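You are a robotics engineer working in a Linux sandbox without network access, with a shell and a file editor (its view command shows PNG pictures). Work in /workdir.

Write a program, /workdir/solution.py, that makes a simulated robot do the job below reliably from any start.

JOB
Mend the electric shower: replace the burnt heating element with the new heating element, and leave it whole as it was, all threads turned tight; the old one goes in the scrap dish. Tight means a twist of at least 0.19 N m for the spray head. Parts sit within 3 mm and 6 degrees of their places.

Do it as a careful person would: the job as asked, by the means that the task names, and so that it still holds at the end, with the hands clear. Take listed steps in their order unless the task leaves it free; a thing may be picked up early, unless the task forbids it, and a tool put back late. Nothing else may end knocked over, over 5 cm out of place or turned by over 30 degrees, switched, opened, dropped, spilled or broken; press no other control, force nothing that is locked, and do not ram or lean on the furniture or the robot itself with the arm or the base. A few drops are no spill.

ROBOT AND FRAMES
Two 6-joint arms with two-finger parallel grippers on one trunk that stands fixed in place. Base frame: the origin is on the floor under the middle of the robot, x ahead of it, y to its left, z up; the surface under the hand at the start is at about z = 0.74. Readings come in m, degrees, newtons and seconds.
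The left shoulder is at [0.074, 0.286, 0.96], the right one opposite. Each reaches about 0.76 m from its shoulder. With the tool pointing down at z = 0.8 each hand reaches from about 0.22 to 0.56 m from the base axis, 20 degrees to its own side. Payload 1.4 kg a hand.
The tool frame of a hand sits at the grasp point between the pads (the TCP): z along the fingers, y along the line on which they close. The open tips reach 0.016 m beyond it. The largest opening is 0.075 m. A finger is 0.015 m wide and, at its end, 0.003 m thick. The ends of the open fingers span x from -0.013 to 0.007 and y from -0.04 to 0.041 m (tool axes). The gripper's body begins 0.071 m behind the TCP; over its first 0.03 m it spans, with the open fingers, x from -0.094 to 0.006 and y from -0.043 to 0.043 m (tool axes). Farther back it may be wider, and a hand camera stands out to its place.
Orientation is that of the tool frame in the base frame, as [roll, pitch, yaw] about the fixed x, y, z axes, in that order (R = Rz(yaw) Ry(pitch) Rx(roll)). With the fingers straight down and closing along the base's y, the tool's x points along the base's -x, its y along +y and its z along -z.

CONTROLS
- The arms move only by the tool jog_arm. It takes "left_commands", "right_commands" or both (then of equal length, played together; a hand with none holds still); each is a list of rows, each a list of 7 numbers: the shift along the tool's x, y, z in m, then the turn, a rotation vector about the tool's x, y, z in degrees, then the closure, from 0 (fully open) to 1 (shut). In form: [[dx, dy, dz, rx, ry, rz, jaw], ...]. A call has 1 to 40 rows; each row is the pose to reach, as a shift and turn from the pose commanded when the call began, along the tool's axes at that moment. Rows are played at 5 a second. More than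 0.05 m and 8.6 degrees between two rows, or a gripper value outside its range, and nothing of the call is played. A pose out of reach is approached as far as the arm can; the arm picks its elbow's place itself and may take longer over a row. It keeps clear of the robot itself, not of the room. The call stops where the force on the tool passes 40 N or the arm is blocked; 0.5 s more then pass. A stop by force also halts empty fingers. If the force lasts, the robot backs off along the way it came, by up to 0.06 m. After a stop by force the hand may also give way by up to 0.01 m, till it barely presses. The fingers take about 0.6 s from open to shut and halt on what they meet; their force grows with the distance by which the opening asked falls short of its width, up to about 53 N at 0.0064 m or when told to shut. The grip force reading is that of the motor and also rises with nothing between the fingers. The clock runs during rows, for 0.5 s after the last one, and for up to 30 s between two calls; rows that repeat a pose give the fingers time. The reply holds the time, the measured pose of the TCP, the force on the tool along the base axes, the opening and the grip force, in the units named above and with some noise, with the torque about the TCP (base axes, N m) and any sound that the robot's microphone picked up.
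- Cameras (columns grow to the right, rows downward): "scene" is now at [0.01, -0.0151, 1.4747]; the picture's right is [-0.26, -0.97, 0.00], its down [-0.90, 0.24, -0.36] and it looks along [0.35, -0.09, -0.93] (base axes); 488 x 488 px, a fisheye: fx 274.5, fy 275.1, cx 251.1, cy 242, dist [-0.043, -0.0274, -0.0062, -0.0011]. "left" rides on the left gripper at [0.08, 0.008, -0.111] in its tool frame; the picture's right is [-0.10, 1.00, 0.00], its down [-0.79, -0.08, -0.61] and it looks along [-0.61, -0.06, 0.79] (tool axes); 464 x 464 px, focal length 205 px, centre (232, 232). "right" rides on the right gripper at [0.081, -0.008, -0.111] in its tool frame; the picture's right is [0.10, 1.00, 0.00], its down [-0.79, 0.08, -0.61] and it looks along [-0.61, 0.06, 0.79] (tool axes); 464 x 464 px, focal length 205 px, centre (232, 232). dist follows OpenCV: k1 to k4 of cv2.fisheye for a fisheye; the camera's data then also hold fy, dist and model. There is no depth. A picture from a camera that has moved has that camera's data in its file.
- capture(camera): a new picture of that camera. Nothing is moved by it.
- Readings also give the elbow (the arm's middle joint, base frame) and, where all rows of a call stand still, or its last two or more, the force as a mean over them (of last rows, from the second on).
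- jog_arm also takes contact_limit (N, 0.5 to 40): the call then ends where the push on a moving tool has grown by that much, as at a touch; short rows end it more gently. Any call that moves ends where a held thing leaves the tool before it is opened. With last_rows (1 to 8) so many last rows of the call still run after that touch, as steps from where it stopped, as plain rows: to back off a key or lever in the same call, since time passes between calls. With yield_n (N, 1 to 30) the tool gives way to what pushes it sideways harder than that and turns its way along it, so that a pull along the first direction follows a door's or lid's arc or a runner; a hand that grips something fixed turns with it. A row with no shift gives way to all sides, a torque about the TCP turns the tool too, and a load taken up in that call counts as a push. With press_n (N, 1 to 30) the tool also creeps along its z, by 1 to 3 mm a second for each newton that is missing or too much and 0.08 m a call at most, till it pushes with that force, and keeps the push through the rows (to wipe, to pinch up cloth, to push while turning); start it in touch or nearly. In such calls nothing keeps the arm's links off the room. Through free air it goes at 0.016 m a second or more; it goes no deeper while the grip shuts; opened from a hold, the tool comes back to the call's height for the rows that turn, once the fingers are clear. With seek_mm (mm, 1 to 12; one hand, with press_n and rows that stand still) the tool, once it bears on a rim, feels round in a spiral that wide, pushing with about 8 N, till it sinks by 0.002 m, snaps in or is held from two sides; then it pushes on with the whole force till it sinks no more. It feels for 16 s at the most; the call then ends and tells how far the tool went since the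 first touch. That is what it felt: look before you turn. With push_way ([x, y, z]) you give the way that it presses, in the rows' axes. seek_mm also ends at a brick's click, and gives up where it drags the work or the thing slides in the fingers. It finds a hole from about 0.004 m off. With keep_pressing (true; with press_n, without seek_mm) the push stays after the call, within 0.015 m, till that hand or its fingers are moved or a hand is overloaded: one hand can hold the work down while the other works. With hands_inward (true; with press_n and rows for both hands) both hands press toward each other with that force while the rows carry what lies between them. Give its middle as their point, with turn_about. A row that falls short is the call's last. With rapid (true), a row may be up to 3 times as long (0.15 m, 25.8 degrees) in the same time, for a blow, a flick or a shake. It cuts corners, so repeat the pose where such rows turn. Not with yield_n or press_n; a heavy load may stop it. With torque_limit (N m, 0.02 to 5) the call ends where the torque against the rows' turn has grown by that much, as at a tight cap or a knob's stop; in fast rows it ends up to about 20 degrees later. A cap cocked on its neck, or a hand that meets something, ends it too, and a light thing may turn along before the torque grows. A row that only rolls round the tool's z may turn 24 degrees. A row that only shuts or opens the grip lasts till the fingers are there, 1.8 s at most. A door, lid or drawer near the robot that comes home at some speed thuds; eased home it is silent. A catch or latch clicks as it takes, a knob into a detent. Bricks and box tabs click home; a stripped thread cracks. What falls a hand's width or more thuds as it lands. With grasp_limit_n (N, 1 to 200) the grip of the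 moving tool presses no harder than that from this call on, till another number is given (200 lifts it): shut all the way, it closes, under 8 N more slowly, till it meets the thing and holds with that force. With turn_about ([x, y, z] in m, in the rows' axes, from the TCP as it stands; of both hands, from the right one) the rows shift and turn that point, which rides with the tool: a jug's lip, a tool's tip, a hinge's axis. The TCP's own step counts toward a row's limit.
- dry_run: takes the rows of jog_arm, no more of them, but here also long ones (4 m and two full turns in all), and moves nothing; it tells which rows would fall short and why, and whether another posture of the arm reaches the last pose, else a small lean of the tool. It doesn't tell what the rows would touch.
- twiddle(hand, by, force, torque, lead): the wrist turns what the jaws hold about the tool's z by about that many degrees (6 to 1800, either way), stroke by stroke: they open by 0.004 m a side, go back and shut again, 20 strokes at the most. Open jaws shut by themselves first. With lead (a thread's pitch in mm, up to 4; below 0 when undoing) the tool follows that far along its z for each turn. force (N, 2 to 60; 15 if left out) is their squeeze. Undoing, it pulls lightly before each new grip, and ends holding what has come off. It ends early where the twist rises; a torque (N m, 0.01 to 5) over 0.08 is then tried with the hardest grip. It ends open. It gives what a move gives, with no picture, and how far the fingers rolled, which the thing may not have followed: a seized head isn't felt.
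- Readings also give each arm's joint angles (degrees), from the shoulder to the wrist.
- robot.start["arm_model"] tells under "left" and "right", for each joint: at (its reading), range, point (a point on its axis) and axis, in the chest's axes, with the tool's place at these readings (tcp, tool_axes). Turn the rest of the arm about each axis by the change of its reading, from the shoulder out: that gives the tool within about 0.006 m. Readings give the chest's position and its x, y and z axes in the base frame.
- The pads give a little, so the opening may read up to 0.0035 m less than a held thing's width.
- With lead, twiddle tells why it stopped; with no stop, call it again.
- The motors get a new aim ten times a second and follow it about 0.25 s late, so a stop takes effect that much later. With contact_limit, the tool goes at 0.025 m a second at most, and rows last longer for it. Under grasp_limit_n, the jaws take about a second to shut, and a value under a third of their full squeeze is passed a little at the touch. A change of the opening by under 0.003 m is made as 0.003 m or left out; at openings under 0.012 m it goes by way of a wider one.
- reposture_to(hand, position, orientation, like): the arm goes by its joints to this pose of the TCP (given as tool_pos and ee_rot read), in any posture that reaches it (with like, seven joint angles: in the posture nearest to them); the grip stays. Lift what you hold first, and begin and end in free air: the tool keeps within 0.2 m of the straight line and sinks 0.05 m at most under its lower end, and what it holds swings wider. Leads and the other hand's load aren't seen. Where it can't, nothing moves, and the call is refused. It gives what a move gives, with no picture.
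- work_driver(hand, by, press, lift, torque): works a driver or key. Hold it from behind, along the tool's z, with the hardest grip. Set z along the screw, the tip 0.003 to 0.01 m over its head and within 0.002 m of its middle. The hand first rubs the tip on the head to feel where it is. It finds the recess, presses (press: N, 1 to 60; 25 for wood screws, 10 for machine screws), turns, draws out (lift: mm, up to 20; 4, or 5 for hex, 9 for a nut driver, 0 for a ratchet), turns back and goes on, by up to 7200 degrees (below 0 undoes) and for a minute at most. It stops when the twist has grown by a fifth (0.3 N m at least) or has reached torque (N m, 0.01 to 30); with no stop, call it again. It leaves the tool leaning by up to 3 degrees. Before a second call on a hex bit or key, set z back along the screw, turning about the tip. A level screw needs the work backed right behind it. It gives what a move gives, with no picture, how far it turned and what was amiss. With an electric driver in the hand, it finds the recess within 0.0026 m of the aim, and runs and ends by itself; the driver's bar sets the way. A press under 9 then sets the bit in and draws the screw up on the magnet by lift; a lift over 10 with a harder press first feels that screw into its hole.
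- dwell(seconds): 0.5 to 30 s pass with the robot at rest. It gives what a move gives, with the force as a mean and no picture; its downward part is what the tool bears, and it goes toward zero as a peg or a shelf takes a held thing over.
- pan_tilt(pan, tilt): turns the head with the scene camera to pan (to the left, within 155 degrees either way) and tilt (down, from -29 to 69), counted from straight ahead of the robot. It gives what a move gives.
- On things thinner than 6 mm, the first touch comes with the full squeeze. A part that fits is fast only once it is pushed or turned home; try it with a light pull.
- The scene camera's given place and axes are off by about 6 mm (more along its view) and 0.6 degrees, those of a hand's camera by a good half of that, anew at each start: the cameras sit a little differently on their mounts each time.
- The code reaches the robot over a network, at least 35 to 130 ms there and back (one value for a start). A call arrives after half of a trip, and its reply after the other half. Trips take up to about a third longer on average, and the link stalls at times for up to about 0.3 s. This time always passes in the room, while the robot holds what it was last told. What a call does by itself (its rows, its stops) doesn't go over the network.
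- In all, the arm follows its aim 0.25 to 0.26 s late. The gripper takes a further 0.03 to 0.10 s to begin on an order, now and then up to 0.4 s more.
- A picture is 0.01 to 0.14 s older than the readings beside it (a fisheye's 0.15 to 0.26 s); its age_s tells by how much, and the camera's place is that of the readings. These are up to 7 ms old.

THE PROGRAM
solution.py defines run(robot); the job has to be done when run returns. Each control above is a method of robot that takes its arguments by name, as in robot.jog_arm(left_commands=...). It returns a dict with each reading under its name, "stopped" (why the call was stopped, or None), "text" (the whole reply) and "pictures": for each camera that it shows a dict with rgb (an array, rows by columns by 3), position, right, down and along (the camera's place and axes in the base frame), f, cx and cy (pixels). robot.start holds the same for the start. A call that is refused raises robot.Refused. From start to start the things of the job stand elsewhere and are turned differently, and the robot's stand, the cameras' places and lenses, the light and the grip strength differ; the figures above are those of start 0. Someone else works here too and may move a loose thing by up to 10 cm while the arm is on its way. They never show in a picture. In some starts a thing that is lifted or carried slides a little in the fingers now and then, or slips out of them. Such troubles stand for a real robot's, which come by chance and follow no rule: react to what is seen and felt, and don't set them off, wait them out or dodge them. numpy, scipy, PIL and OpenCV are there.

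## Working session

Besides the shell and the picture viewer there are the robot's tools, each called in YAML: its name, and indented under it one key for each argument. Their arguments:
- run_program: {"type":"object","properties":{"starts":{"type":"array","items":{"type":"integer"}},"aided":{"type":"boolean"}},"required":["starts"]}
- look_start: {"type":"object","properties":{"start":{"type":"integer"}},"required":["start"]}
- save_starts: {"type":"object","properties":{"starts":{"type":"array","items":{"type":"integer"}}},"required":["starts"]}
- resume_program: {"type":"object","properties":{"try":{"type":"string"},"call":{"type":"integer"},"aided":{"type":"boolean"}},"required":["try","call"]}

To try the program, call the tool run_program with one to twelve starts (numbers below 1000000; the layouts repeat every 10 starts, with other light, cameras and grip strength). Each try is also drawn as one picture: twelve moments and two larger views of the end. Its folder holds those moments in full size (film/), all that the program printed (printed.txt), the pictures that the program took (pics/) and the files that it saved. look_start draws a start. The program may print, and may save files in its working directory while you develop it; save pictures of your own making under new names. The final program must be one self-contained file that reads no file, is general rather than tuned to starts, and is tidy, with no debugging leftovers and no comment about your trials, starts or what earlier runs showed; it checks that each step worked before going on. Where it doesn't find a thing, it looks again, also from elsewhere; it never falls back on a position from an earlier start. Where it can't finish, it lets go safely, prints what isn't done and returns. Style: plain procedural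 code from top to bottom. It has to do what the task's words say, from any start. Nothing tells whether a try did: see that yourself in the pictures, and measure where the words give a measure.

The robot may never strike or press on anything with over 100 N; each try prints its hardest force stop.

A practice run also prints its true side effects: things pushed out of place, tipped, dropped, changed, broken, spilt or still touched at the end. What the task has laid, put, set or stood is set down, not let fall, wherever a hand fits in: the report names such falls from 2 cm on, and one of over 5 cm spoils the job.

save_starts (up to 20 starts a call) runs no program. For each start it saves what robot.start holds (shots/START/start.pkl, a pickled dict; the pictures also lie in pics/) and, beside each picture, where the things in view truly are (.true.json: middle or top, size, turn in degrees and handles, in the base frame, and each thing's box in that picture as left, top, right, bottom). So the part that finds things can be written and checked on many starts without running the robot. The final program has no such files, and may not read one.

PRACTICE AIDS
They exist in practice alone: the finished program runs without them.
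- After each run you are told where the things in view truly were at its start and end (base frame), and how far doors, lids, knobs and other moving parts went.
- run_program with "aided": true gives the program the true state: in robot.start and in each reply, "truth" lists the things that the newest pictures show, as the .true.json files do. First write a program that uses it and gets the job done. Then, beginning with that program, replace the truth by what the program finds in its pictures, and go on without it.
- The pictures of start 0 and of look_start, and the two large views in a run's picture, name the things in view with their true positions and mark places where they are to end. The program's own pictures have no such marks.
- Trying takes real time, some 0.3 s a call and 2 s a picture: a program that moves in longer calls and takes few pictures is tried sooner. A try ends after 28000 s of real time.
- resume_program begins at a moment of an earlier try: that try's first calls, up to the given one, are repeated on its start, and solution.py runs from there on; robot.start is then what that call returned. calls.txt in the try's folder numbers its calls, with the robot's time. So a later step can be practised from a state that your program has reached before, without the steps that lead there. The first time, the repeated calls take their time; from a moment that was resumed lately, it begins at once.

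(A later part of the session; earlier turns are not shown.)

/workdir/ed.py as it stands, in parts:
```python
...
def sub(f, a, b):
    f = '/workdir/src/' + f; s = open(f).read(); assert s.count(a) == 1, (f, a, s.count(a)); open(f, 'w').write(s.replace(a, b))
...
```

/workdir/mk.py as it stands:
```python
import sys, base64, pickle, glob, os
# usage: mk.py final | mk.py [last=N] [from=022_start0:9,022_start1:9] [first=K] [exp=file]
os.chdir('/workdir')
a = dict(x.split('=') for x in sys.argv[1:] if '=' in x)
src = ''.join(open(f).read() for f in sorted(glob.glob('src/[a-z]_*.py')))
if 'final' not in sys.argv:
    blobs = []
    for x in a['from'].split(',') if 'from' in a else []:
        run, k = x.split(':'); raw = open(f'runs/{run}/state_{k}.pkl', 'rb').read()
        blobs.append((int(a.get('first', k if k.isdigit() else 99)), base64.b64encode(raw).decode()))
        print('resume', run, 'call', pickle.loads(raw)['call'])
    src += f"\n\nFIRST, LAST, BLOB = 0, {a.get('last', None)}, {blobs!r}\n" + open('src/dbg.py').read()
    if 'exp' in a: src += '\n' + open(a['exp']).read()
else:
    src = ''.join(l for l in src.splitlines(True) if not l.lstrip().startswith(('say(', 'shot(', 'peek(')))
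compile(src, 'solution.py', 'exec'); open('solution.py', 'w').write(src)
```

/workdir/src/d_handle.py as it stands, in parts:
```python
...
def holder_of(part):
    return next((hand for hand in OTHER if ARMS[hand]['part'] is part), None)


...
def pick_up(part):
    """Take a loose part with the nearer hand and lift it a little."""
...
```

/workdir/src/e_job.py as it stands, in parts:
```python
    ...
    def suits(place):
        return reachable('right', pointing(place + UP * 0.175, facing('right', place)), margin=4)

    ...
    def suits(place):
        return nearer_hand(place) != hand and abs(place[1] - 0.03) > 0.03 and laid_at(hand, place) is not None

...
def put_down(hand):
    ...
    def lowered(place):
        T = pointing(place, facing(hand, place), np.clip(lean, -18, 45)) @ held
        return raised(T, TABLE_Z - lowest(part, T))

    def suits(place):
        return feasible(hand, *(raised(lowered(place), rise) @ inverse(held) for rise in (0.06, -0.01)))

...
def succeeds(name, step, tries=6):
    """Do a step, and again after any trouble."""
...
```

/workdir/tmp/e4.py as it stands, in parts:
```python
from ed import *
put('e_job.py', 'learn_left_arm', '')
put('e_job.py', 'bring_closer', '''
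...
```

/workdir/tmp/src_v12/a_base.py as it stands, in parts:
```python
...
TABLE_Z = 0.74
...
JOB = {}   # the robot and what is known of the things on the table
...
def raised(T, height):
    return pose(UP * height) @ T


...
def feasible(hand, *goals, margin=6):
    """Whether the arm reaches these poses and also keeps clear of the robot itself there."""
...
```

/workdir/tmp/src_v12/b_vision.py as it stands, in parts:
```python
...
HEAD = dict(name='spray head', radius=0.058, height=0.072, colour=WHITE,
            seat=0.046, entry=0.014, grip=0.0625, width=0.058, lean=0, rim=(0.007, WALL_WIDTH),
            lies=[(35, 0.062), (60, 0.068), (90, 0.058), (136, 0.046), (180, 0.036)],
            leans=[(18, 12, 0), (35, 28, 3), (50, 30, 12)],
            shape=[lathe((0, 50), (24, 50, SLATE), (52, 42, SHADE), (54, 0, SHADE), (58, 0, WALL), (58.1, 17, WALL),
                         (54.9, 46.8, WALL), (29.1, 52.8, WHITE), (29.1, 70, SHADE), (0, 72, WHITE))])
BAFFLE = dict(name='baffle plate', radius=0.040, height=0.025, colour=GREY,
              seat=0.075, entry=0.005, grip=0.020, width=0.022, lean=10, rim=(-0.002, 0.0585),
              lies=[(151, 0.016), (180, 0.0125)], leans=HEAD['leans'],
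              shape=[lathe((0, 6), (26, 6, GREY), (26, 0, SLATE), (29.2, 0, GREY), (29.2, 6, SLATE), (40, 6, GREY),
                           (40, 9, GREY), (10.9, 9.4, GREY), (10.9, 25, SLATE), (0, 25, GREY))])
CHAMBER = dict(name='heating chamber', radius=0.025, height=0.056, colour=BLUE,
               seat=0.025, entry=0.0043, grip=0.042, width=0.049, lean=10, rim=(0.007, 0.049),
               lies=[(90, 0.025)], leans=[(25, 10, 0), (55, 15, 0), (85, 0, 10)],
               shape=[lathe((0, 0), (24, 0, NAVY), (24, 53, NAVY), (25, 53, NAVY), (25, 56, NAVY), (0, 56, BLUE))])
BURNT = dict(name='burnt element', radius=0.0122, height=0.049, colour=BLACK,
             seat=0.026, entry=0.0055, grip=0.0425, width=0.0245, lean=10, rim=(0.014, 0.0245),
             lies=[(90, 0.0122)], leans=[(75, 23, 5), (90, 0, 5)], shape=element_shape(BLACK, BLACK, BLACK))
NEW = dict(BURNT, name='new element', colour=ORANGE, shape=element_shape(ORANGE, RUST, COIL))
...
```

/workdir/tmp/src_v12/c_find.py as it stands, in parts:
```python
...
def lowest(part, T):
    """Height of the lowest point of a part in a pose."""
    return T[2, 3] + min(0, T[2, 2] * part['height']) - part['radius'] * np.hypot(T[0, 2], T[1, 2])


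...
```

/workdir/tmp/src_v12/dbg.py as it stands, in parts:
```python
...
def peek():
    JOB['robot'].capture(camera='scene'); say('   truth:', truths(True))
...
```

```bash
cd /workdir && cp -r src tmp/src_v13 && cat > tmp/x12.py <<'E'
def experiment():
    if holder_of(BURNT) is None:
        part = next(p for p in (NEW, CHAMBER, BAFFLE, HEAD) if p not in JOB['fitted'])
        pick_up(part)
    print(succeeds('let go', give_up, tries=2)); peek()
E
python3 mk.py from=085_start250:7,085_start251:8,085_start252:8,085_start253:11,085_start254:9 first=99 exp=tmp/x12.py
```

```text
resume 085_start250 call 166
resume 085_start251 call 189
resume 085_start252 call 190
resume 085_start253 call 294
resume 085_start254 call 243
```

resume_program:
  try: "085_start250"
  call: 166
  aided: true

```text
start 250: the program ran to its end; ended at 266 s after 16 calls; force stops 0; side effects: none; picture: runs/086_start250/film.png
truly, at the start (base frame, m): electric shower middle [0.537, -0.132, 0.77], turned -80.0 degrees; new heating element middle [0.512, -0.335, 0.771], turned -67.0 degrees; spray head middle [0.54, -0.15, 0.822], turned -80.0 degrees; scrap dish top [0.483, 0.173, 0.744], turned -76.0 degrees; card holder middle [0.512, -0.335, 0.747], turned -67.0 degrees; scrap dish middle [0.483, 0.173, 0.752], turned -76.0 degrees
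truly, at the end (base frame, m): electric shower middle [0.373, -0.02, 0.77], turned -70.0 degrees; baffle plate middle [0.359, -0.418, 0.752], turned -109.0 degrees; new heating element middle [0.512, -0.335, 0.771], turned -67.0 degrees; heating chamber middle [0.446, -0.197, 0.768], turned -66.0 degrees; spray head middle [0.328, -0.267, 0.776], turned -6.0 degrees; burnt heating element middle [0.305, -0.14, 0.764], turned -55.0 degrees; scrap dish top [0.483, 0.173, 0.744], turned -76.0 degrees; card holder middle [0.512, -0.335, 0.747], turned -67.0 degrees; scrap dish middle [0.483, 0.173, 0.752], turned -76.0 degrees
truly, parts that move: kitchen light switch slides from 0 (shut) to 4 (open) mm: -0 at the start, -0 to -0 on the way, -0 at the end
The shower is mended.
True
```

resume_program:
  try: "085_start251"
  call: 189
  aided: true

```text
start 251: the program ran to its end; ended at 307 s after 45 calls; force stops 1, the hardest at 43 N; side effects: none; picture: runs/087_start251/film.png
truly, at the start (base frame, m): electric shower middle [0.499, -0.131, 0.77], turned -97.0 degrees; new heating element middle [0.526, -0.285, 0.752], turned -91.0 degrees; spray head middle [0.497, -0.148, 0.822], turned -97.0 degrees; scrap dish top [0.508, 0.172, 0.744], turned -88.0 degrees; card holder middle [0.457, -0.311, 0.747], turned -88.0 degrees; scrap dish middle [0.508, 0.172, 0.752], turned -88.0 degrees
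truly, at the end (base frame, m): electric shower middle [0.384, -0.012, 0.77], turned -70.0 degrees; baffle plate middle [0.373, -0.411, 0.752], turned -111.0 degrees; new heating element middle [0.339, -0.133, 0.753], turned -56.0 degrees; heating chamber middle [0.459, -0.188, 0.768], turned -74.0 degrees; spray head middle [0.341, -0.26, 0.776], turned -6.0 degrees; burnt heating element middle [0.503, 0.183, 0.757], turned -76.0 degrees; scrap dish top [0.508, 0.172, 0.744], turned -88.0 degrees; card holder middle [0.457, -0.311, 0.747], turned -88.0 degrees; scrap dish middle [0.508, 0.172, 0.752], turned -88.0 degrees
truly, parts that move: kitchen light switch slides from 0 (shut) to 4 (open) mm: -0 at the start, -0 to -0 on the way, -0 at the end
The shower is mended.
Trouble in the step "let go": a move was stopped: stopped in row 1 (right hand): the force on the tool passed its limit at 43 N (the readings are from after the stop); the commanded pose is now the measured one
True
```

resume_program:
  try: "085_start252"
  call: 190
  aided: true

```text
start 252: the program ran to its end; ended at 303 s after 30 calls; force stops 0; side effects: none; picture: runs/088_start252/film.png
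truly, at the start (base frame, m): electric shower middle [0.514, -0.123, 0.77], turned -72.0 degrees; new heating element middle [0.494, -0.371, 0.771], turned -103.0 degrees; spray head middle [0.52, -0.14, 0.822], turned -72.0 degrees; scrap dish top [0.525, 0.112, 0.744], turned -111.0 degrees; scrap dish middle [0.525, 0.112, 0.752], turned -111.0 degrees; card holder middle [0.494, -0.371, 0.747], turned -103.0 degrees
truly, at the end (base frame, m): electric shower middle [0.372, -0.008, 0.77], turned -68.0 degrees; baffle plate middle [0.356, -0.415, 0.752], turned -112.0 degrees; new heating element middle [0.309, -0.136, 0.765], turned -60.0 degrees; heating chamber middle [0.443, -0.193, 0.768], turned -68.0 degrees; spray head middle [0.323, -0.264, 0.776], turned -9.0 degrees; burnt heating element middle [0.522, 0.113, 0.757], turned -21.0 degrees; scrap dish top [0.525, 0.112, 0.744], turned -111.0 degrees; card holder middle [0.491, -0.371, 0.747], turned -103.0 degrees; scrap dish middle [0.525, 0.112, 0.752], turned -111.0 degrees
truly, parts that move: kitchen light switch slides from 0 (shut) to 4 (open) mm: -0 at the start, -0 to -0 on the way, -0 at the end
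The shower is mended.
True
```

resume_program:
  try: "085_start253"
  call: 294
  aided: true

```text
start 253: the program ran to its end; ended at 406 s after 25 calls; force stops 0; side effects: none; picture: runs/089_start253/film.png
truly, at the start (base frame, m): electric shower middle [0.504, -0.083, 0.77], turned -94.0 degrees; new heating element middle [0.464, -0.263, 0.771], turned -89.0 degrees; spray head middle [0.503, -0.101, 0.822], turned -94.0 degrees; scrap dish top [0.486, 0.239, 0.744], turned -64.0 degrees; card holder middle [0.464, -0.263, 0.747], turned -89.0 degrees; scrap dish middle [0.486, 0.239, 0.752], turned -64.0 degrees
truly, at the end (base frame, m): electric shower middle [0.372, -0.028, 0.77], turned -75.0 degrees; baffle plate middle [0.375, -0.046, 0.828], turned -75.0 degrees; new heating element middle [0.376, -0.045, 0.791], turned -74.0 degrees; heating chamber middle [0.376, -0.045, 0.793], turned -75.0 degrees; spray head middle [0.328, -0.226, 0.776], turned 1.0 degrees; burnt heating element middle [0.478, 0.251, 0.756], turned -46.0 degrees; scrap dish top [0.486, 0.239, 0.744], turned -64.0 degrees; card holder middle [0.462, -0.263, 0.747], turned -89.0 degrees; scrap dish middle [0.486, 0.239, 0.752], turned -64.0 degrees
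truly, parts that move: kitchen light switch slides from 0 (shut) to 4 (open) mm: -0 at the start, -0 to -0 on the way, -0 at the end
The shower is mended.
True
```

```bash
cd /workdir && cut -c1-250 runs/087_start251/log.txt | tail -32
```

```text
  #201 t278 experiment/pick_up/settle r n2 p[ 527.4 -304.5  778.1] lag[-0.4  0.2 -1.2][-0.2  0.4  0. ] F[0.7, 0.8, 0.7] T[-0.04, 0.05, 0.0] w0.0489 
  #202 t279 experiment/pick_up r n1 p[ 529.5 -304.4  763.7] lag[1.3 0.1 2.8][-0.1 -0.3 -0. ] F[-0.3, 0.1, 0.5] T[0.01, 0.03, 0.03] w0.0489 
  #203 t280 close_on/grip/jaws r n1 p[ 529.1 -304.2  763.4] lag[0.9 0.3 2.5][-0.2 -0.3  0.1] F[-0.6, -0.6, 1.0] T[0.02, 0.04, -0.02] w0.0242 
  #205 t281 experiment/pick_up/lift r n3 p[ 525.4 -304.8  791.9] lag[-2.3 -0.3 -4.1][-0.1  0.6  0. ] F[-0.4, 1.0, -0.6] T[-0.01, -0.03, 0.0] w0.0241 
v7 experiment/pick_up/see_held share 0.73 [ 504.7 -319.2  778.3] yaw-144.9 tilt[ 1.9 57.3]
  #207 t282 give_up/get_clear/relax l n1 p[250.1 343.  984.6] lag[ 0.6 -0.6 -0.7][-0.1 -0.1 -0.1] F[-0.5, -1.1, -0.6] T[0.03, -0.01, 0.02] w0.075 
  #207 t282 give_up/get_clear/relax r n1 p[ 524.8 -304.6  792.2] lag[-0.6  0.2 -1.7][-0.   0.2 -0. ] F[3.7, -1.0, -0.9] T[-0.02, 0.0, -0.02] w0.0241 
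  #208 t283 give_up/get_clear/jaws l n1 p[250.1 343.2 984.6] lag[ 0.6 -0.4 -0.7][-0.1 -0.1 -0.1] F[-0.1, -0.2, -0.7] T[0.01, -0.05, -0.01] w0.075 
  #210 t285 give_up/get_clear/lift r n8 p[ 523.9 -305.4  902.4] lag[ 0.3 -0.8 -3.4][-0.   0.3  0.1] F[-3.0, 0.1, -1.3] T[-0.02, -0.04, 0.04] w0.0241 
  #212 t286 give_up/get_clear/lift l n1 p[250.1 343.2 984.6] lag[ 0.6 -0.4 -0.7][-0.1 -0.1 -0.1] F[0.0, 0.2, -0.2] T[0.0, -0.01, -0.01] w0.075 
  #214 t290 put_down/set_down/carry r n19 p[ 318.9 -126.5  786.6] lag[1.8 0.4 1.5][ 0.2 -0.3 -0.1] F[-1.3, -1.2, 1.8] T[-0.03, 0.0, -0.01] w0.0239 
  #215 t292 give_up/put_down/set_down r n5 p[ 317.9 -127.5  771.4] lag[ 0.5 -0.7  5.6][ 0.1 -0.3 -0. ] F[-2.8, -1.7, 9.1] T[-0.1, 0.15, -0.01] w0.0239 
  #216 t293 set_down/let_go/jaws r n1 p[ 316.4 -128.   768.6] lag[-1.  -1.2  2.8][-0.1  0.2  0. ] F[0.4, -0.4, -1.5] T[0.05, -0.06, 0.09] w0.0439 stops so far: 1, the hardest at 43 N stopped in row 1 (right hand): the force on the tool passed its lim
TROUBLE let go a move was stopped: stopped in row 1 (right hand): the force on the tool passed its limit at 43 N (the readings are from after the stop); the commanded pose is now the measured one
  #217 t294 experiment/get_clear/relax l n1 p[250.3 342.7 984.7] lag[-0.1 -0.4 -1.8][0. 0. 0.] F[0.2, 0.4, -0.6] T[-0.01, -0.01, 0.04] w0.075 stops so far: 1, the hardest at 43 N
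  #217 t294 experiment/get_clear/relax r n1 p[ 316.7 -129.   768.5] lag[ 0.3 -1.  -2.1][ 0.1  0.  -0.1] F[0.0, -0.6, -0.5] T[0.0, -0.02, 0.03] w0.0478 stops so far: 1, the hardest at 43 N
  #218 t295 experiment/get_clear/jaws r n1 p[ 317.2 -129.5  768.8] lag[ 0.8 -1.5 -1.8][-0.1 -0.1 -0.2] F[-0.8, 0.7, -0.5] T[-0.01, -0.02, 0.0] w0.0719 stops so far: 1, the hardest at 43 N
  #219 t296 experiment/get_clear r n3 p[ 303.4 -137.   794.8] lag[-0.2 -0.3 -2. ][-0.1 -0.  -0.1] F[-0.1, -0.7, -1.7] T[0.02, -0.01, 0.01] w0.0719 stops so far: 1, the hardest at 43 N
  #220 t297 experiment/get_clear/jaws l n1 p[250.3 342.7 984.7] lag[-0.1 -0.4 -1.8][0. 0. 0.] F[-1.0, 0.7, -0.3] T[-0.02, -0.01, 0.0] w0.075 stops so far: 1, the hardest at 43 N
  #222 t299 get_clear/lift r n8 p[ 302.  -140.4  907.1] lag[ 0.2 -2.5 -3.7][-0.2  0.2 -0.2] F[0.7, -0.1, -1.0] T[0.02, -0.04, -0.01] w0.0719 stops so far: 1, the hardest at 43 N
  #223 t300 experiment/get_clear/renew_aim r n0 p[ 302.  -139.6  908.3] lag[ 0.2 -1.7 -2.5][-0.3  0.3 -0.2] F[-1.3, -0.9, -0.7] T[0.02, 0.04, 0.02] w0.0719 stops so far: 1, the hardest at 43 N
  #225 t301 get_clear/lift l n1 p[250.3 342.7 984.7] lag[-0.1 -0.4 -1.8][0. 0. 0.] F[-0.5, -0.2, -0.1] T[0.03, -0.01, 0.01] w0.075 stops so far: 1, the hardest at 43 N
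  #226 t302 give_up/get_clear/relax l n1 p[250.7 341.8 984.8] lag[ 0.4 -0.9 -1.9][-0.   0.  -0.1] F[-0.9, 1.2, 0.1] T[-0.01, -0.03, -0.05] w0.075 stops so far: 1, the hardest at 43 N
  #226 t302 give_up/get_clear/relax r n1 p[ 301.7 -139.9  908.3] lag[-0.2 -0.3 -2. ][-0.1  0.1  0. ] F[-0.4, 0.8, 0.4] T[0.03, -0.05, -0.02] w0.0719 stops so far: 1, the hardest at 43 N
  #227 t303 give_up/get_clear/jaws r n1 p[ 301.5 -139.7  908.7] lag[-0.4 -0.1 -1.6][-0.1  0.2  0. ] F[-0.3, -1.0, -0.7] T[0.01, 0.0, -0.01] w0.0749 stops so far: 1, the hardest at 43 N
  #228 t304 give_up/get_clear/jaws l n1 p[250.6 342.  984.9] lag[ 0.3 -0.7 -1.8][0. 0. 0.] F[-0.6, 0.5, -0.1] T[0.03, 0.0, 0.02] w0.075 stops so far: 1, the hardest at 43 N
  #230 t304 give_up/get_clear/lift r n1 p[ 301.5 -139.7  908.7] lag[-0.4 -0.1 -2. ][-0.1  0.2  0. ] F[-0.2, -0.7, -1.2] T[0.02, -0.02, 0.03] w0.0749 stops so far: 1, the hardest at 43 N
  #232 t305 give_up/get_clear/lift l n1 p[250.6 342.  984.9] lag[ 0.3 -0.7 -1.8][0. 0. 0.] F[0.1, -0.8, -0.4] T[0.01, -0.01, 0.0] w0.075 stops so far: 1, the hardest at 43 N
  #233 t307 give_up/rest/travel r n8 p[ 265.3 -381.4  981.6] lag[ 0.4  0.8 -0.3][ 0.2 -0.1  0.2] F[0.2, 0.5, -1.4] T[-0.03, -0.05, -0.04] w0.0749 stops so far: 1, the hardest at 43 N
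   truth: electric  [0.384, -0.012, 0.77] y-70.0 t0 [0.74, 0.8] | baffle pl [0.373, -0.411, 0.752] y-111.0 t0 [0.74, 0.765] | new heati [0.339, -0.133, 0.753] y-56.0 t90 [0.735, 0.77] | heating c [0.459, -0.188, 0.768] y-74.0 t0 [0.74, 0.796] | spray
left offset [ 1.8 -1.   1.4 -0.7  0.8  0.4] mount [ 1.2 -1.6  2.5]
right offset [-1.2  0.4  0.7  3.3  0.   1.2] mount [-1.1 -2.2 -1.1]
```

View /workdir/runs/087_start251/film.png

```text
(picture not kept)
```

```bash
cd /workdir && python3 - <<'E'
from ed import *
sub('e_job.py', "        return raised(T, TABLE_Z - lowest(part, T))\n\n    def suits(place):\n        return feasible(hand, *(raised(lowered", "        return raised(T, TABLE_Z + 0.004 - lowest(part, T))\n\n    def suits(place):\n        return feasible(hand, *(raised(lowered")
E
python3 mk.py from=085_start250:7,085_start251:8,085_start252:8,085_start253:11,085_start254:9 first=99 exp=tmp/x12.py
```

```text
resume 085_start250 call 166
resume 085_start251 call 189
resume 085_start252 call 190
resume 085_start253 call 294
resume 085_start254 call 243
```

resume_program:
  try: "085_start251"
  call: 189
  aided: true

```text
start 251: the program ran to its end; ended at 296 s after 30 calls; force stops 0; side effects: none; picture: runs/090_start251/film.png
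truly, at the start (base frame, m): electric shower middle [0.499, -0.131, 0.77], turned -97.0 degrees; new heating element middle [0.526, -0.285, 0.752], turned -91.0 degrees; spray head middle [0.497, -0.148, 0.822], turned -97.0 degrees; scrap dish top [0.508, 0.172, 0.744], turned -88.0 degrees; card holder middle [0.457, -0.311, 0.747], turned -88.0 degrees; scrap dish middle [0.508, 0.172, 0.752], turned -88.0 degrees
truly, at the end (base frame, m): electric shower middle [0.384, -0.012, 0.77], turned -70.0 degrees; baffle plate middle [0.373, -0.411, 0.752], turned -111.0 degrees; new heating element middle [0.336, -0.131, 0.753], turned -56.0 degrees; heating chamber middle [0.459, -0.188, 0.768], turned -74.0 degrees; spray head middle [0.341, -0.26, 0.776], turned -6.0 degrees; burnt heating element middle [0.503, 0.183, 0.757], turned -76.0 degrees; scrap dish top [0.508, 0.172, 0.744], turned -88.0 degrees; card holder middle [0.457, -0.311, 0.747], turned -88.0 degrees; scrap dish middle [0.508, 0.172, 0.752], turned -88.0 degrees
The shower is mended.
True
```

```bash
cd /workdir && python3 mk.py final && wc solution.py && awk 'length>125{print FILENAME": "FNR": "length}' solution.py; python3 -m pyflakes solution.py 2>&1 | head; python3 - <<'E'
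import ast,re,collections
s=open('/workdir/solution.py').read(); t=ast.parse(s)
names=[n.name for n in t.body if isinstance(n,ast.FunctionDef)]+[x.id for n in t.body if isinstance(n,ast.Assign) for tg in n.targets for x in ast.walk(tg) if isinstance(x,ast.Name)]
used=collections.Counter(x.id for x in ast.walk(t) if isinstance(x,ast.Name) and isinstance(x.ctx,ast.Load))
print('unused',[n for n in names if not used[n]])
import builtins
for f in [n for n in ast.walk(t) if isinstance(n,ast.FunctionDef)]:
    st={x.id for x in ast.walk(f) if isinstance(x,ast.Name) and isinstance(x.ctx,ast.Store)}|{a.arg for a in f.args.args}
    ld={x.id for x in ast.walk(f) if isinstance(x,ast.Name) and isinstance(x.ctx,ast.Load)}
    if st-ld-{'_'}: print(f.name, st-ld-{'_'})
print(re.findall(r'say\(|peek\(|shot\(|fmt\(|truth|open\(',s))
E
sed -n '/^# -.* shapes\|^# -.*things/,$p' src/b_vision.py | head -0; cat src/b_vision.py
```

```text
 1845 10971 85668 solution.py
solution.py: 1149: 126
python3.13: No module named pyflakes
unused ['run']
turn_round {'held'}
[]


# ---------------------------------------------------------------- drawings of the things

# Colours are logarithms against the table: brightness, red over blue, green over the two.
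MIX = np.array([[1 / 3, 1 / 3, 1 / 3], [1, 0, -1], [-0.5, 1, -0.5]], np.float32)
WOOD, WHITE, WALL, SHADE = (0, 0, 0), (0.44, -0.25, 0), (0.08, -0.22, 0), (-0.18, -0.22, 0)
GREY, SLATE, BLUE, NAVY = (0, -0.3, 0), (-0.6, -0.3, 0), (-0.08, -1.03, 0), (-0.5, -0.6, 0)
ORANGE, RUST, COIL = (-0.15, 0.78, -0.12), (-0.7, 1.0, -0.12), (-0.45, 0, 0)
BLACK, BRASS, ROOM = (-1.2, -0.15, 0), (-0.1, 0.9, 0.3), (np.nan, -0.22, 0)  # the room may be light or dark


def lathe(start, *steps, at=np.eye(4), outlined=True):
    """Solid of revolution from a start (radius, height) by steps (radius, height, colour)."""
    profile = np.array([start] + [step[:2] for step in steps], float) / 1000
    profile[:, 1] += 1e-6 * np.arange(len(profile))
    return dict(profile=profile, colours=np.array([step[2] for step in steps], float), at=at, outlined=outlined)


def placed(shape, T):
    return [dict(solid, at=T @ solid['at']) for solid in shape]


def element_shape(top, side, coil):
    return [lathe((0, 7), (12.2, 7, side), (12.2, 14, side), (11.5, 14, side), (11.5, 35.6, coil),
                  (12.2, 35.6, side), (12.2, 49, side), (0, 49, top))]


PIN_PLACES = [pose((x, 0, 0)) for x in (-0.006, 0.006)]
PIPE_HEIGHT, PIPE_WIDTH, WALL_WIDTH = 0.0276, 0.026, 0.004
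PIPE = lathe((13, 54), (13, 102.5, WALL), (14.4, 102.5, WALL), (14.4, 114.6, WALL), (8, 114.6, SHADE), (0, 114.6, BLACK),
             at=pose(UP * PIPE_HEIGHT) @ turn('y', 90))
BODY = [lathe((46, 0), (53.6, 13.4, WOOD), (56, 44, WALL), (53.3, 44, WALL), (53.3, 60, WALL), (49.5, 60, WHITE),
              (49.5, 24.8, SHADE), (19.5, 24.8, SHADE), (19.5, 31.1, SLATE), (17.1, 31.1, WALL), (17.1, 24.8, SLATE),
              (0, 24.8, SLATE)),
        PIPE, lathe((10.5, 25), (10.5, 32.8, BRASS), (0, 32.8, BRASS), outlined=False)]
BODY += [lathe((2.3, 33), (0, 33, BLACK), at=at) for at in PIN_PLACES]

# seat: height of the part's foot in the shower; entry: how much higher it rests when it misses the seat;
# grip: height on the part where the pads hold it; width: its width there; lean: that of the fingers on it;
# rim: the same height and width for the part upside down;
# lies: slant and height of its middle for each way in which it may lie on the table;
# leans: slant, and mm by which its middle is off the axis and lower, for each way in which it may lean in the shower.
HEAD = dict(name='spray head', radius=0.058, height=0.072, colour=WHITE,
            seat=0.046, entry=0.014, grip=0.0625, width=0.058, lean=0, rim=(0.007, WALL_WIDTH),
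            lies=[(35, 0.062), (60, 0.068), (90, 0.058), (136, 0.046), (180, 0.036)],
            leans=[(18, 12, 0), (35, 28, 3), (50, 30, 12)],
            shape=[lathe((0, 50), (24, 50, SLATE), (52, 42, SHADE), (54, 0, SHADE), (58, 0, WALL), (58.1, 17, WALL),
                         (54.9, 46.8, WALL), (29.1, 52.8, WHITE), (29.1, 70, SHADE), (0, 72, WHITE))])
BAFFLE = dict(name='baffle plate', radius=0.040, height=0.025, colour=GREY,
              seat=0.075, entry=0.005, grip=0.020, width=0.022, lean=10, rim=(-0.002, 0.0585),
              lies=[(151, 0.016), (180, 0.0125)], leans=HEAD['leans'],
              shape=[lathe((0, 6), (26, 6, GREY), (26, 0, SLATE), (29.2, 0, GREY), (29.2, 6, SLATE), (40, 6, GREY),
                           (40, 9, GREY), (10.9, 9.4, GREY), (10.9, 25, SLATE), (0, 25, GREY))])
CHAMBER = dict(name='heating chamber', radius=0.025, height=0.056, colour=BLUE,
               seat=0.025, entry=0.0043, grip=0.042, width=0.049, lean=10, rim=(0.007, 0.049),
               lies=[(90, 0.025)], leans=[(25, 10, 0), (55, 15, 0), (85, 0, 10)],
               shape=[lathe((0, 0), (24, 0, NAVY), (24, 53, NAVY), (25, 53, NAVY), (25, 56, NAVY), (0, 56, BLUE))])
BURNT = dict(name='burnt element', radius=0.0122, height=0.049, colour=BLACK,
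             seat=0.026, entry=0.0055, grip=0.0425, width=0.0245, lean=10, rim=(0.014, 0.0245),
             lies=[(90, 0.0122)], leans=[(75, 23, 5), (90, 0, 5)], shape=element_shape(BLACK, BLACK, BLACK))
NEW = dict(BURNT, name='new element', colour=ORANGE, shape=element_shape(ORANGE, RUST, COIL))


def shower_shape():
    """The shower with the parts that are in it now."""
    return BODY + [solid for part in JOB['fitted']
                   for solid in placed(part['shape'], pose(UP * (part['seat'] + JOB['loose'] * (part is HEAD))))]


def finger_lines(side, width):
    """Outer edge, tip and inner edge of one finger as the hand's camera sees them, in the tool frame."""
    outer = [(5.7, 3.3, 13), (5.8, 6.9, -9), (5.8, 14.4, -28), (5.9, 22, -46)]
    lines = outer, [(3.7, 0.8, 18.3), (3.7, 1.6, 18.3)], [(-34.2, 0, -25), (-10.6, 0, 10)]
    return [(np.array(line) / 1000 + (0, width / 2, 0)) * (1, side, 1) for line in lines]


# ---------------------------------------------------------------- pictures

SIZE = 464
PIXELS = np.stack(np.meshgrid(np.arange(SIZE), np.arange(SIZE)), axis=-1).astype(float)


def project(cam, points):
    X = (points - cam['at'][:3, 3]) @ cam['at'][:3, :3]
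    return X[..., :2] / np.maximum(X[..., 2:], 1e-3) * cam['f'] + cam['centre']


def rays(cam, pixels):
    ahead = np.ones(pixels.shape[:-1] + (1,))
    return unit(np.concatenate([(pixels - cam['centre']) / cam['f'], ahead], axis=-1) @ cam['at'][:3, :3].T)


def at_height(cam, pixels, z):
    eye, ways = cam['at'][:3, 3], rays(cam, pixels)
    return eye + ways * (z - eye[2]) / np.minimum(ways[..., 2:], -1e-3)


def sample(image, pixels):
    flat = pixels.reshape(-1, 2).astype(np.float32)
    grid = np.vstack([flat, np.zeros((-len(flat) % 1024, 2), np.float32)]).reshape(-1, 1024, 2)
    values = cv2.remap(image, grid, None, cv2.INTER_LINEAR, borderMode=cv2.BORDER_REPLICATE)
    return values.reshape((-1,) + image.shape[2:])[:len(flat)].reshape(pixels.shape[:-1] + image.shape[2:])


def camera(name, at=None):
    picture = JOB['robot'].capture(camera=name)['pictures'][name]
    if at is None:
        axes = np.array([picture['right'], picture['down'], picture['along']]).T
        at = pose(picture['position'], Rotation.from_matrix(axes).as_matrix())
    return dict(at=at, any_light=False, f=picture['f'], centre=np.array([picture['cx'], picture['cy']]) - 0.5, data=picture,
                image=cv2.GaussianBlur(picture['rgb'].astype(np.float32), (0, 0), 0.6) + 12,
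                hidden=np.zeros((SIZE, SIZE), np.uint8))


def look(hand):
    """Picture of a hand's camera, with the fingers of both hands marked as hiding things."""
    cam = camera(hand, tool(hand) @ ARMS[hand]['mount'])
    for owner, arm in ARMS.items():
        cam['any_light'] |= arm['part'] is HEAD and tilt(tool(owner) @ arm['held']) > 20
        for side in (1, -1) if owner == hand or arm['part'] is None else ():
            y = arm['width'] / 2
            root = np.array([(x, y + out, -0.07) for x in (0.006, -0.045) for out in (0, 0.025)]) * (1, side, 1)
            outer, tip, inner = finger_lines(side, arm['width'])
            for corners in ((outer[:2], tip, inner), (outer[1:], inner[:1], root)):
                points = apply(tool(owner), np.vstack(corners))
                if apply(inverse(cam['at']), points)[:, 2].min() > 0.01:
                    cv2.fillConvexPoly(cam['hidden'], cv2.convexHull(project(cam, points).round().astype(np.int32)), 1)
    cam['hidden'][int(project(cam, apply(tool(hand), (-0.094, 0, -0.071)))[1]):] = 1
    cam['hidden'] = cv2.dilate(cam['hidden'], np.ones((3, 3)))
    return cam


def overview():
    """Scene picture redrawn as if its camera looked straight down."""
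    fisheye = camera('scene')
    data, (cx, cy) = fisheye['data'], fisheye['centre']
    cam = dict(fisheye, at=pose(fisheye['at'][:3, 3]) @ turn('xz', (180, -90)), f=320.0, centre=np.array([232.0, 420.0]))
    ways = rays(cam, PIXELS) @ fisheye['at'][:3, :3]
    lens = np.array([[data['f'], 0, cx], [0, data['fy'], cy], [0, 0, 1]])
    distortion = np.array(data['dist'], float)
    pixels = cv2.fisheye.projectPoints(ways.reshape(-1, 1, 3), np.zeros(3), np.zeros(3), lens, distortion)[0]
    cam['image'] = sample(fisheye['image'], pixels.reshape(SIZE, SIZE, 2))
    return with_colours(cam)


def with_colours(cam):
    ground, colours = at_height(cam, PIXELS, TABLE_Z), np.log(cam['image']) @ MIX.T
    table = (np.abs(ground[..., 0] - 0.45) < 0.28) & (np.abs(ground[..., 1] + 0.04) < 0.56) & (cam['hidden'] == 0)
    return dict(cam, table=table, colours=colours - np.median(colours[table], axis=0))


# ---------------------------------------------------------------- fitting outlines

def cast(shape, eye, ways):
    """Distance and colour of what each ray from the eye meets first."""
    depth = np.full(len(ways), np.inf)
    colour = np.where(ways[:, 2:] < (TABLE_Z - eye[2]) / np.hypot(0.55, TABLE_Z - eye[2]), WOOD, ROOM)
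    for solid in shape:
        start, v = apply(inverse(solid['at']), eye), ways @ solid['at'][:3, :3]
        (r0, z0), (r1, z1) = solid['profile'][:-1].T[:, :, None], solid['profile'][1:].T[:, :, None]
        slope, ahead = (r1 - r0) / (z1 - z0), -(v @ start)
        o = start + ahead[:, None] * v
        radius, growth = r0 + slope * (o[:, 2] - z0), slope * v[:, 2]
        a = v[:, 0] ** 2 + v[:, 1] ** 2 - growth ** 2
        b = o[:, 0] * v[:, 0] + o[:, 1] * v[:, 1] - radius * growth
        c = o[:, 0] ** 2 + o[:, 1] ** 2 - radius ** 2
        with np.errstate(invalid='ignore', divide='ignore'):
            for sign in (-1, 1):
                t = (-b + sign * np.sqrt(b * b - a * c)) / a
                z = o[:, 2] + t * v[:, 2]
                t = np.where(((z - z0) * (z - z1) <= 0) & (t + ahead > 0), t + ahead, np.inf)
                nearer = t.min(axis=0) < depth
                depth[nearer], colour[nearer] = t.min(axis=0)[nearer], solid['colours'][t.argmin(axis=0)[nearer]]
    return depth, colour


def contour(solid, eye, spacing=0.003):
    """Points and directions along a solid's rims and along its sides as seen from the eye."""
    e, profile, points, ways = apply(inverse(solid['at']), eye), solid['profile'], [], []
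    for r, z in profile[profile[:, 0] > 0]:
        a = np.linspace(0, 2 * np.pi, int(2 * np.pi * np.sqrt(r * 0.05) / spacing) + 1, endpoint=False)
        points.append(np.c_[r * np.cos(a), r * np.sin(a), z + 0 * a])
        ways.append(np.c_[-np.sin(a), np.cos(a), 0 * a])
    for (r0, z0), (r1, z1) in zip(profile, profile[1:]):
        cosine = (r0 + (r1 - r0) / (z1 - z0) * (e[2] - z0)) / (np.hypot(e[0], e[1]) + 1e-9)
        if abs(z1 - z0) > 0.001 and abs(cosine) < 0.99:
            count = int(np.hypot(r1 - r0, z1 - z0) / (0.5 * spacing)) + 1
            for a in np.arctan2(e[1], e[0]) + np.arccos(cosine) * np.array([1, -1]):
                foot, top = (np.array([r * np.cos(a), r * np.sin(a), z]) for r, z in ((r0, z0), (r1, z1)))
                points.append(np.linspace(foot, top, 2 * count + 1)[1::2])
                ways.append(np.tile(top - foot, (count, 1)))
    return apply(solid['at'], np.vstack(points)), np.vstack(ways) @ solid['at'][:3, :3].T


def across(cam, points, ways):
    pixels = project(cam, points)
    return pixels, unit(project(cam, points + 1e-4 * unit(ways)) - pixels)[:, ::-1] * (-1, 1)


def outline(cam, shape, behind=(), all_of_it=False):
    """Visible outline of a shape: points, pixels, normals and the colour step to expect across it."""
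    eye, scene = cam['at'][:3, 3], list(shape) + list(behind)
    points, ways = (np.vstack(x) for x in zip(*(contour(solid, eye) for solid in shape if solid['outlined'])))
    pixels, normals = across(cam, points, ways)
    beside = [rays(cam, pixels + side * normals) for side in (-0.7, 0.7)]
    depth, colour = (np.split(x, 3) for x in cast(scene, eye, np.vstack(beside + [unit(points - eye)])))
    steps = np.nan_to_num(colour[1] - colour[0])
    if cam['any_light']:
        steps[(np.abs(np.minimum(depth[1], 9) - np.minimum(depth[0], 9)) > 0.01) & (steps[:, 0] == 0), 0] = 0.3
    seen = (np.linalg.norm(steps, axis=1) > 0.1) & ((pixels > 3) & (pixels < SIZE - 4)).all(axis=1)
    seen &= depth[2] > np.linalg.norm(points - eye, axis=1) - 0.002
    if not all_of_it:
        seen &= sample(cam['hidden'], pixels) == 0
    return points[seen], pixels[seen], normals[seen], unit(steps)[seen]


def agreement(cam, match):
    """Where the light may come from any side, an edge counts whichever of its sides is the brighter."""
    return np.abs(match) if cam['any_light'] else match


def find_edges(cam, edges, reach, faint):
    """How far from each outline pixel the picture has the expected step, how surely, and how that moves with the point."""
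    points, pixels, normals, steps = edges
    s = np.arange(-np.ceil(2.2 * reach) - 1.5, np.ceil(2.2 * reach) + 1.6, 0.5)
    line, along = pixels[:, None] + s[:, None] * normals[:, None], (normals[:, ::-1] * (1, -1))[:, None]
    values = sample(cam['image'], np.stack([line - along, line, line + along])).mean(axis=0)
    change = (values[:, 2:] - values[:, :-2]) / values.mean(axis=1, keepdims=True) @ MIX.T
    match = agreement(cam, (change * steps[:, None]).sum(axis=2))
    a, b, c = match[:, :-2], match[:, 1:-1], match[:, 2:]
    offsets = s[2:-2] + np.clip(0.25 * (a - c) / np.minimum(a - 2 * b + c, -1e-9), -0.5, 0.5)
    peaks = (b > a) & (b >= c) & (b > 0)
    weights = peaks * b ** 2 / (b ** 2 + faint ** 2) * np.exp(-0.5 * (offsets / reach) ** 2)
    best = np.arange(len(pixels)), weights.argmax(axis=1)
    X = apply(inverse(cam['at']), points)
    slopes = np.c_[normals, -(normals * X[:, :2]).sum(axis=1) / X[:, 2]] * cam['f'] / X[:, 2:]
    return offsets[best], weights[best], slopes @ cam['at'][:3, :3].T


def align(views, guess, spread, reaches=(4, 3, 3, 2, 2, 1.5, 1, 1), faint=0.04):
    """Pose at which the edges that views(pose) expects lie on those of the pictures, and the share of them found.

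    spread tells how far the guess may be off: along x, y, z in mm, then about x, y, z in degrees.
    """
    T, prior = guess, 1 / np.r_[np.array(spread[:3]) / 1000, np.radians(spread[3:])] ** 2
    for reach in reaches:
        pairs = views(T)
        points = np.vstack([edges[0] for _, edges in pairs])
        if len(points) < 15:
            return T, 0.0
        offsets, weights, slopes = (np.concatenate(x) for x in zip(*(find_edges(*pair, reach, faint) for pair in pairs)))
        J, change = np.c_[slopes, np.cross(points - T[:3, 3], slopes)], np.zeros(6)
        for _ in range(4):
            w = weights / (reach ** 2 + ((offsets - J @ change) / 0.6) ** 2)
            change = np.linalg.solve(J.T * w @ J + np.diag(prior), J.T @ (w * offsets) + prior * gap(T, guess))
        T = nudged(T, change)
    return T, float(weights.mean())


def fit(cam, shape, guess, spread, behind=(), **how):
    return align(lambda T: [(cam, outline(cam, placed(shape, T), behind))], guess, spread, **how)


def best_of(*fits):
    return max(fits, key=lambda result: result[1])


def search(cam, shape, guesses, spread, behind=(), window=20, scales=(1.0,), plausible=lambda T: True):
    """Slide the outline over the picture around each guess and fit it at the best places."""
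    if 'gradient' not in cam:
        small = cv2.pyrDown(np.log(cam['image']) @ MIX.T)
        gradient = np.dstack([cv2.Sobel(small, cv2.CV_32F, 1, 0), cv2.Sobel(small, cv2.CV_32F, 0, 1)]) / 8
        gradient /= np.sqrt((gradient ** 2).sum(axis=2, keepdims=True) + 0.05 ** 2)
        cam['gradient'] = np.pad(gradient * (1 - cam['hidden'][::2, ::2, None]), ((60, 60), (60, 60), (0, 0)))
    eye, found = cam['at'][:3, 3], []
    for guess in guesses:
        for scale in scales:
            place = eye + (guess[:3, 3] - eye) * scale
            _, pixels, normals, steps = outline(cam, placed(shape, pose(place, guess[:3, :3])), behind, all_of_it=True)
            votes = np.zeros((2 * window + 1,) * 2, np.float32)
            edges = np.c_[steps * normals[:, :1], steps * normals[:, 1:]].astype(np.float32)
            for (u, v), edge in zip(np.round(pixels / 2).astype(int) + 60, edges):
                votes += agreement(cam, cam['gradient'][v - window:v + window + 1, u - window:u + window + 1] @ edge)
            peaks = np.argwhere(votes == cv2.dilate(votes, np.ones((5, 5))))
            for v, u in peaks[np.argsort(-votes[tuple(peaks.T)])[:3]]:
                way = rays(cam, project(cam, place) + 2 * (np.array([u, v]) - window))
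                weighted = way / np.square(spread[:3])
                moved = eye + way * (weighted @ (place - eye)) / (weighted @ way)
                found.append((votes[v, u] / (len(pixels) + 20), pose(moved, guess[:3, :3])))
    found.sort(key=lambda entry: -entry[0])
    starts = guesses[:1] + [T for _, T in found[:4 + len(guesses) // 3]]
    fits = [fit(cam, shape, T, spread, behind) for T in starts]
    return best_of(*((T, share if plausible(T) else 0.3 * share) for T, share in fits))


# ---------------------------------------------------------------- calibration

def calibrate_camera(hand):
    """Find how the camera sits on its mount from where it sees the hand's own fingers."""
    shots = []
    for opening in (0.025, OPEN):
        jaws(hand, opening)
        shots.append((camera(hand, MOUNT[hand]), ARMS[hand]['width']))

    def finger_edges(cam, width, T):
        points, ways = [], []
        for side in (1, -1):
            for line, count in zip(finger_lines(side, width), (14, 4, 25)):
                for a, b in zip(line, line[1:]):
                    points.append(np.linspace(a, b, 2 * count + 1)[1::2])
                    ways.append(np.tile((a - b) * side, (count, 1)))
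        points = apply(T, np.vstack(points))
        return (points, *across(cam, points, np.vstack(ways)), np.tile([1.0, 0, 0], (len(points), 1)))

    T, share = align(lambda T: [(cam, finger_edges(cam, width, T)) for cam, width in shots], np.eye(4),
                     (3, 3, 3, 0.25, 0.25, 0.25), reaches=(10, 10, 8, 6, 4, 3, 2, 1.5, 1, 1), faint=0.15)
    require(share > 0.4, f'the {hand} camera does not see its fingers clearly')
    ARMS[hand]['mount'] = inverse(T) @ MOUNT[hand]


def set_offsets(hand, offsets):
    arm = ARMS[hand]
    arm.update(offset=offsets, aim=forward(hand, solve(hand, arm['sent'], arm['angles'])[0] + offsets)[0])


def calibrate_joints(hand, views, shower, doubt):
    """Joint offsets under which all views (joint angles, shower in the tool frame) show one upright shower."""
    yaw, noise = bearing(shower[:3, 0]), np.r_[[0.0015] * 3, np.radians([0.5, 0.5, 1.0])]

    def standing(x):
        return upright(np.r_[shower[:2, 3] + x[6:8], TABLE_Z], yaw + x[8])

    def misses(x):
        seen = [gap(standing(x), forward(hand, angles + x[:6])[0] @ relative) / noise for angles, relative in views]
        return np.concatenate(seen + [x[:6] / np.radians(3), x[6:8] / doubt, x[8:] / (500 * doubt)])

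    x = least_squares(misses, np.zeros(9), x_scale=[0.05] * 6 + [0.01, 0.01, 3]).x
    say('   residual', np.abs(misses(x)[:-9]).max(), np.abs(misses(x)[-9:]).max())
    require(np.abs(misses(x)).max() < 8, 'the views of the shower do not agree')
    set_offsets(hand, x[:6])
    return standing(x)
```

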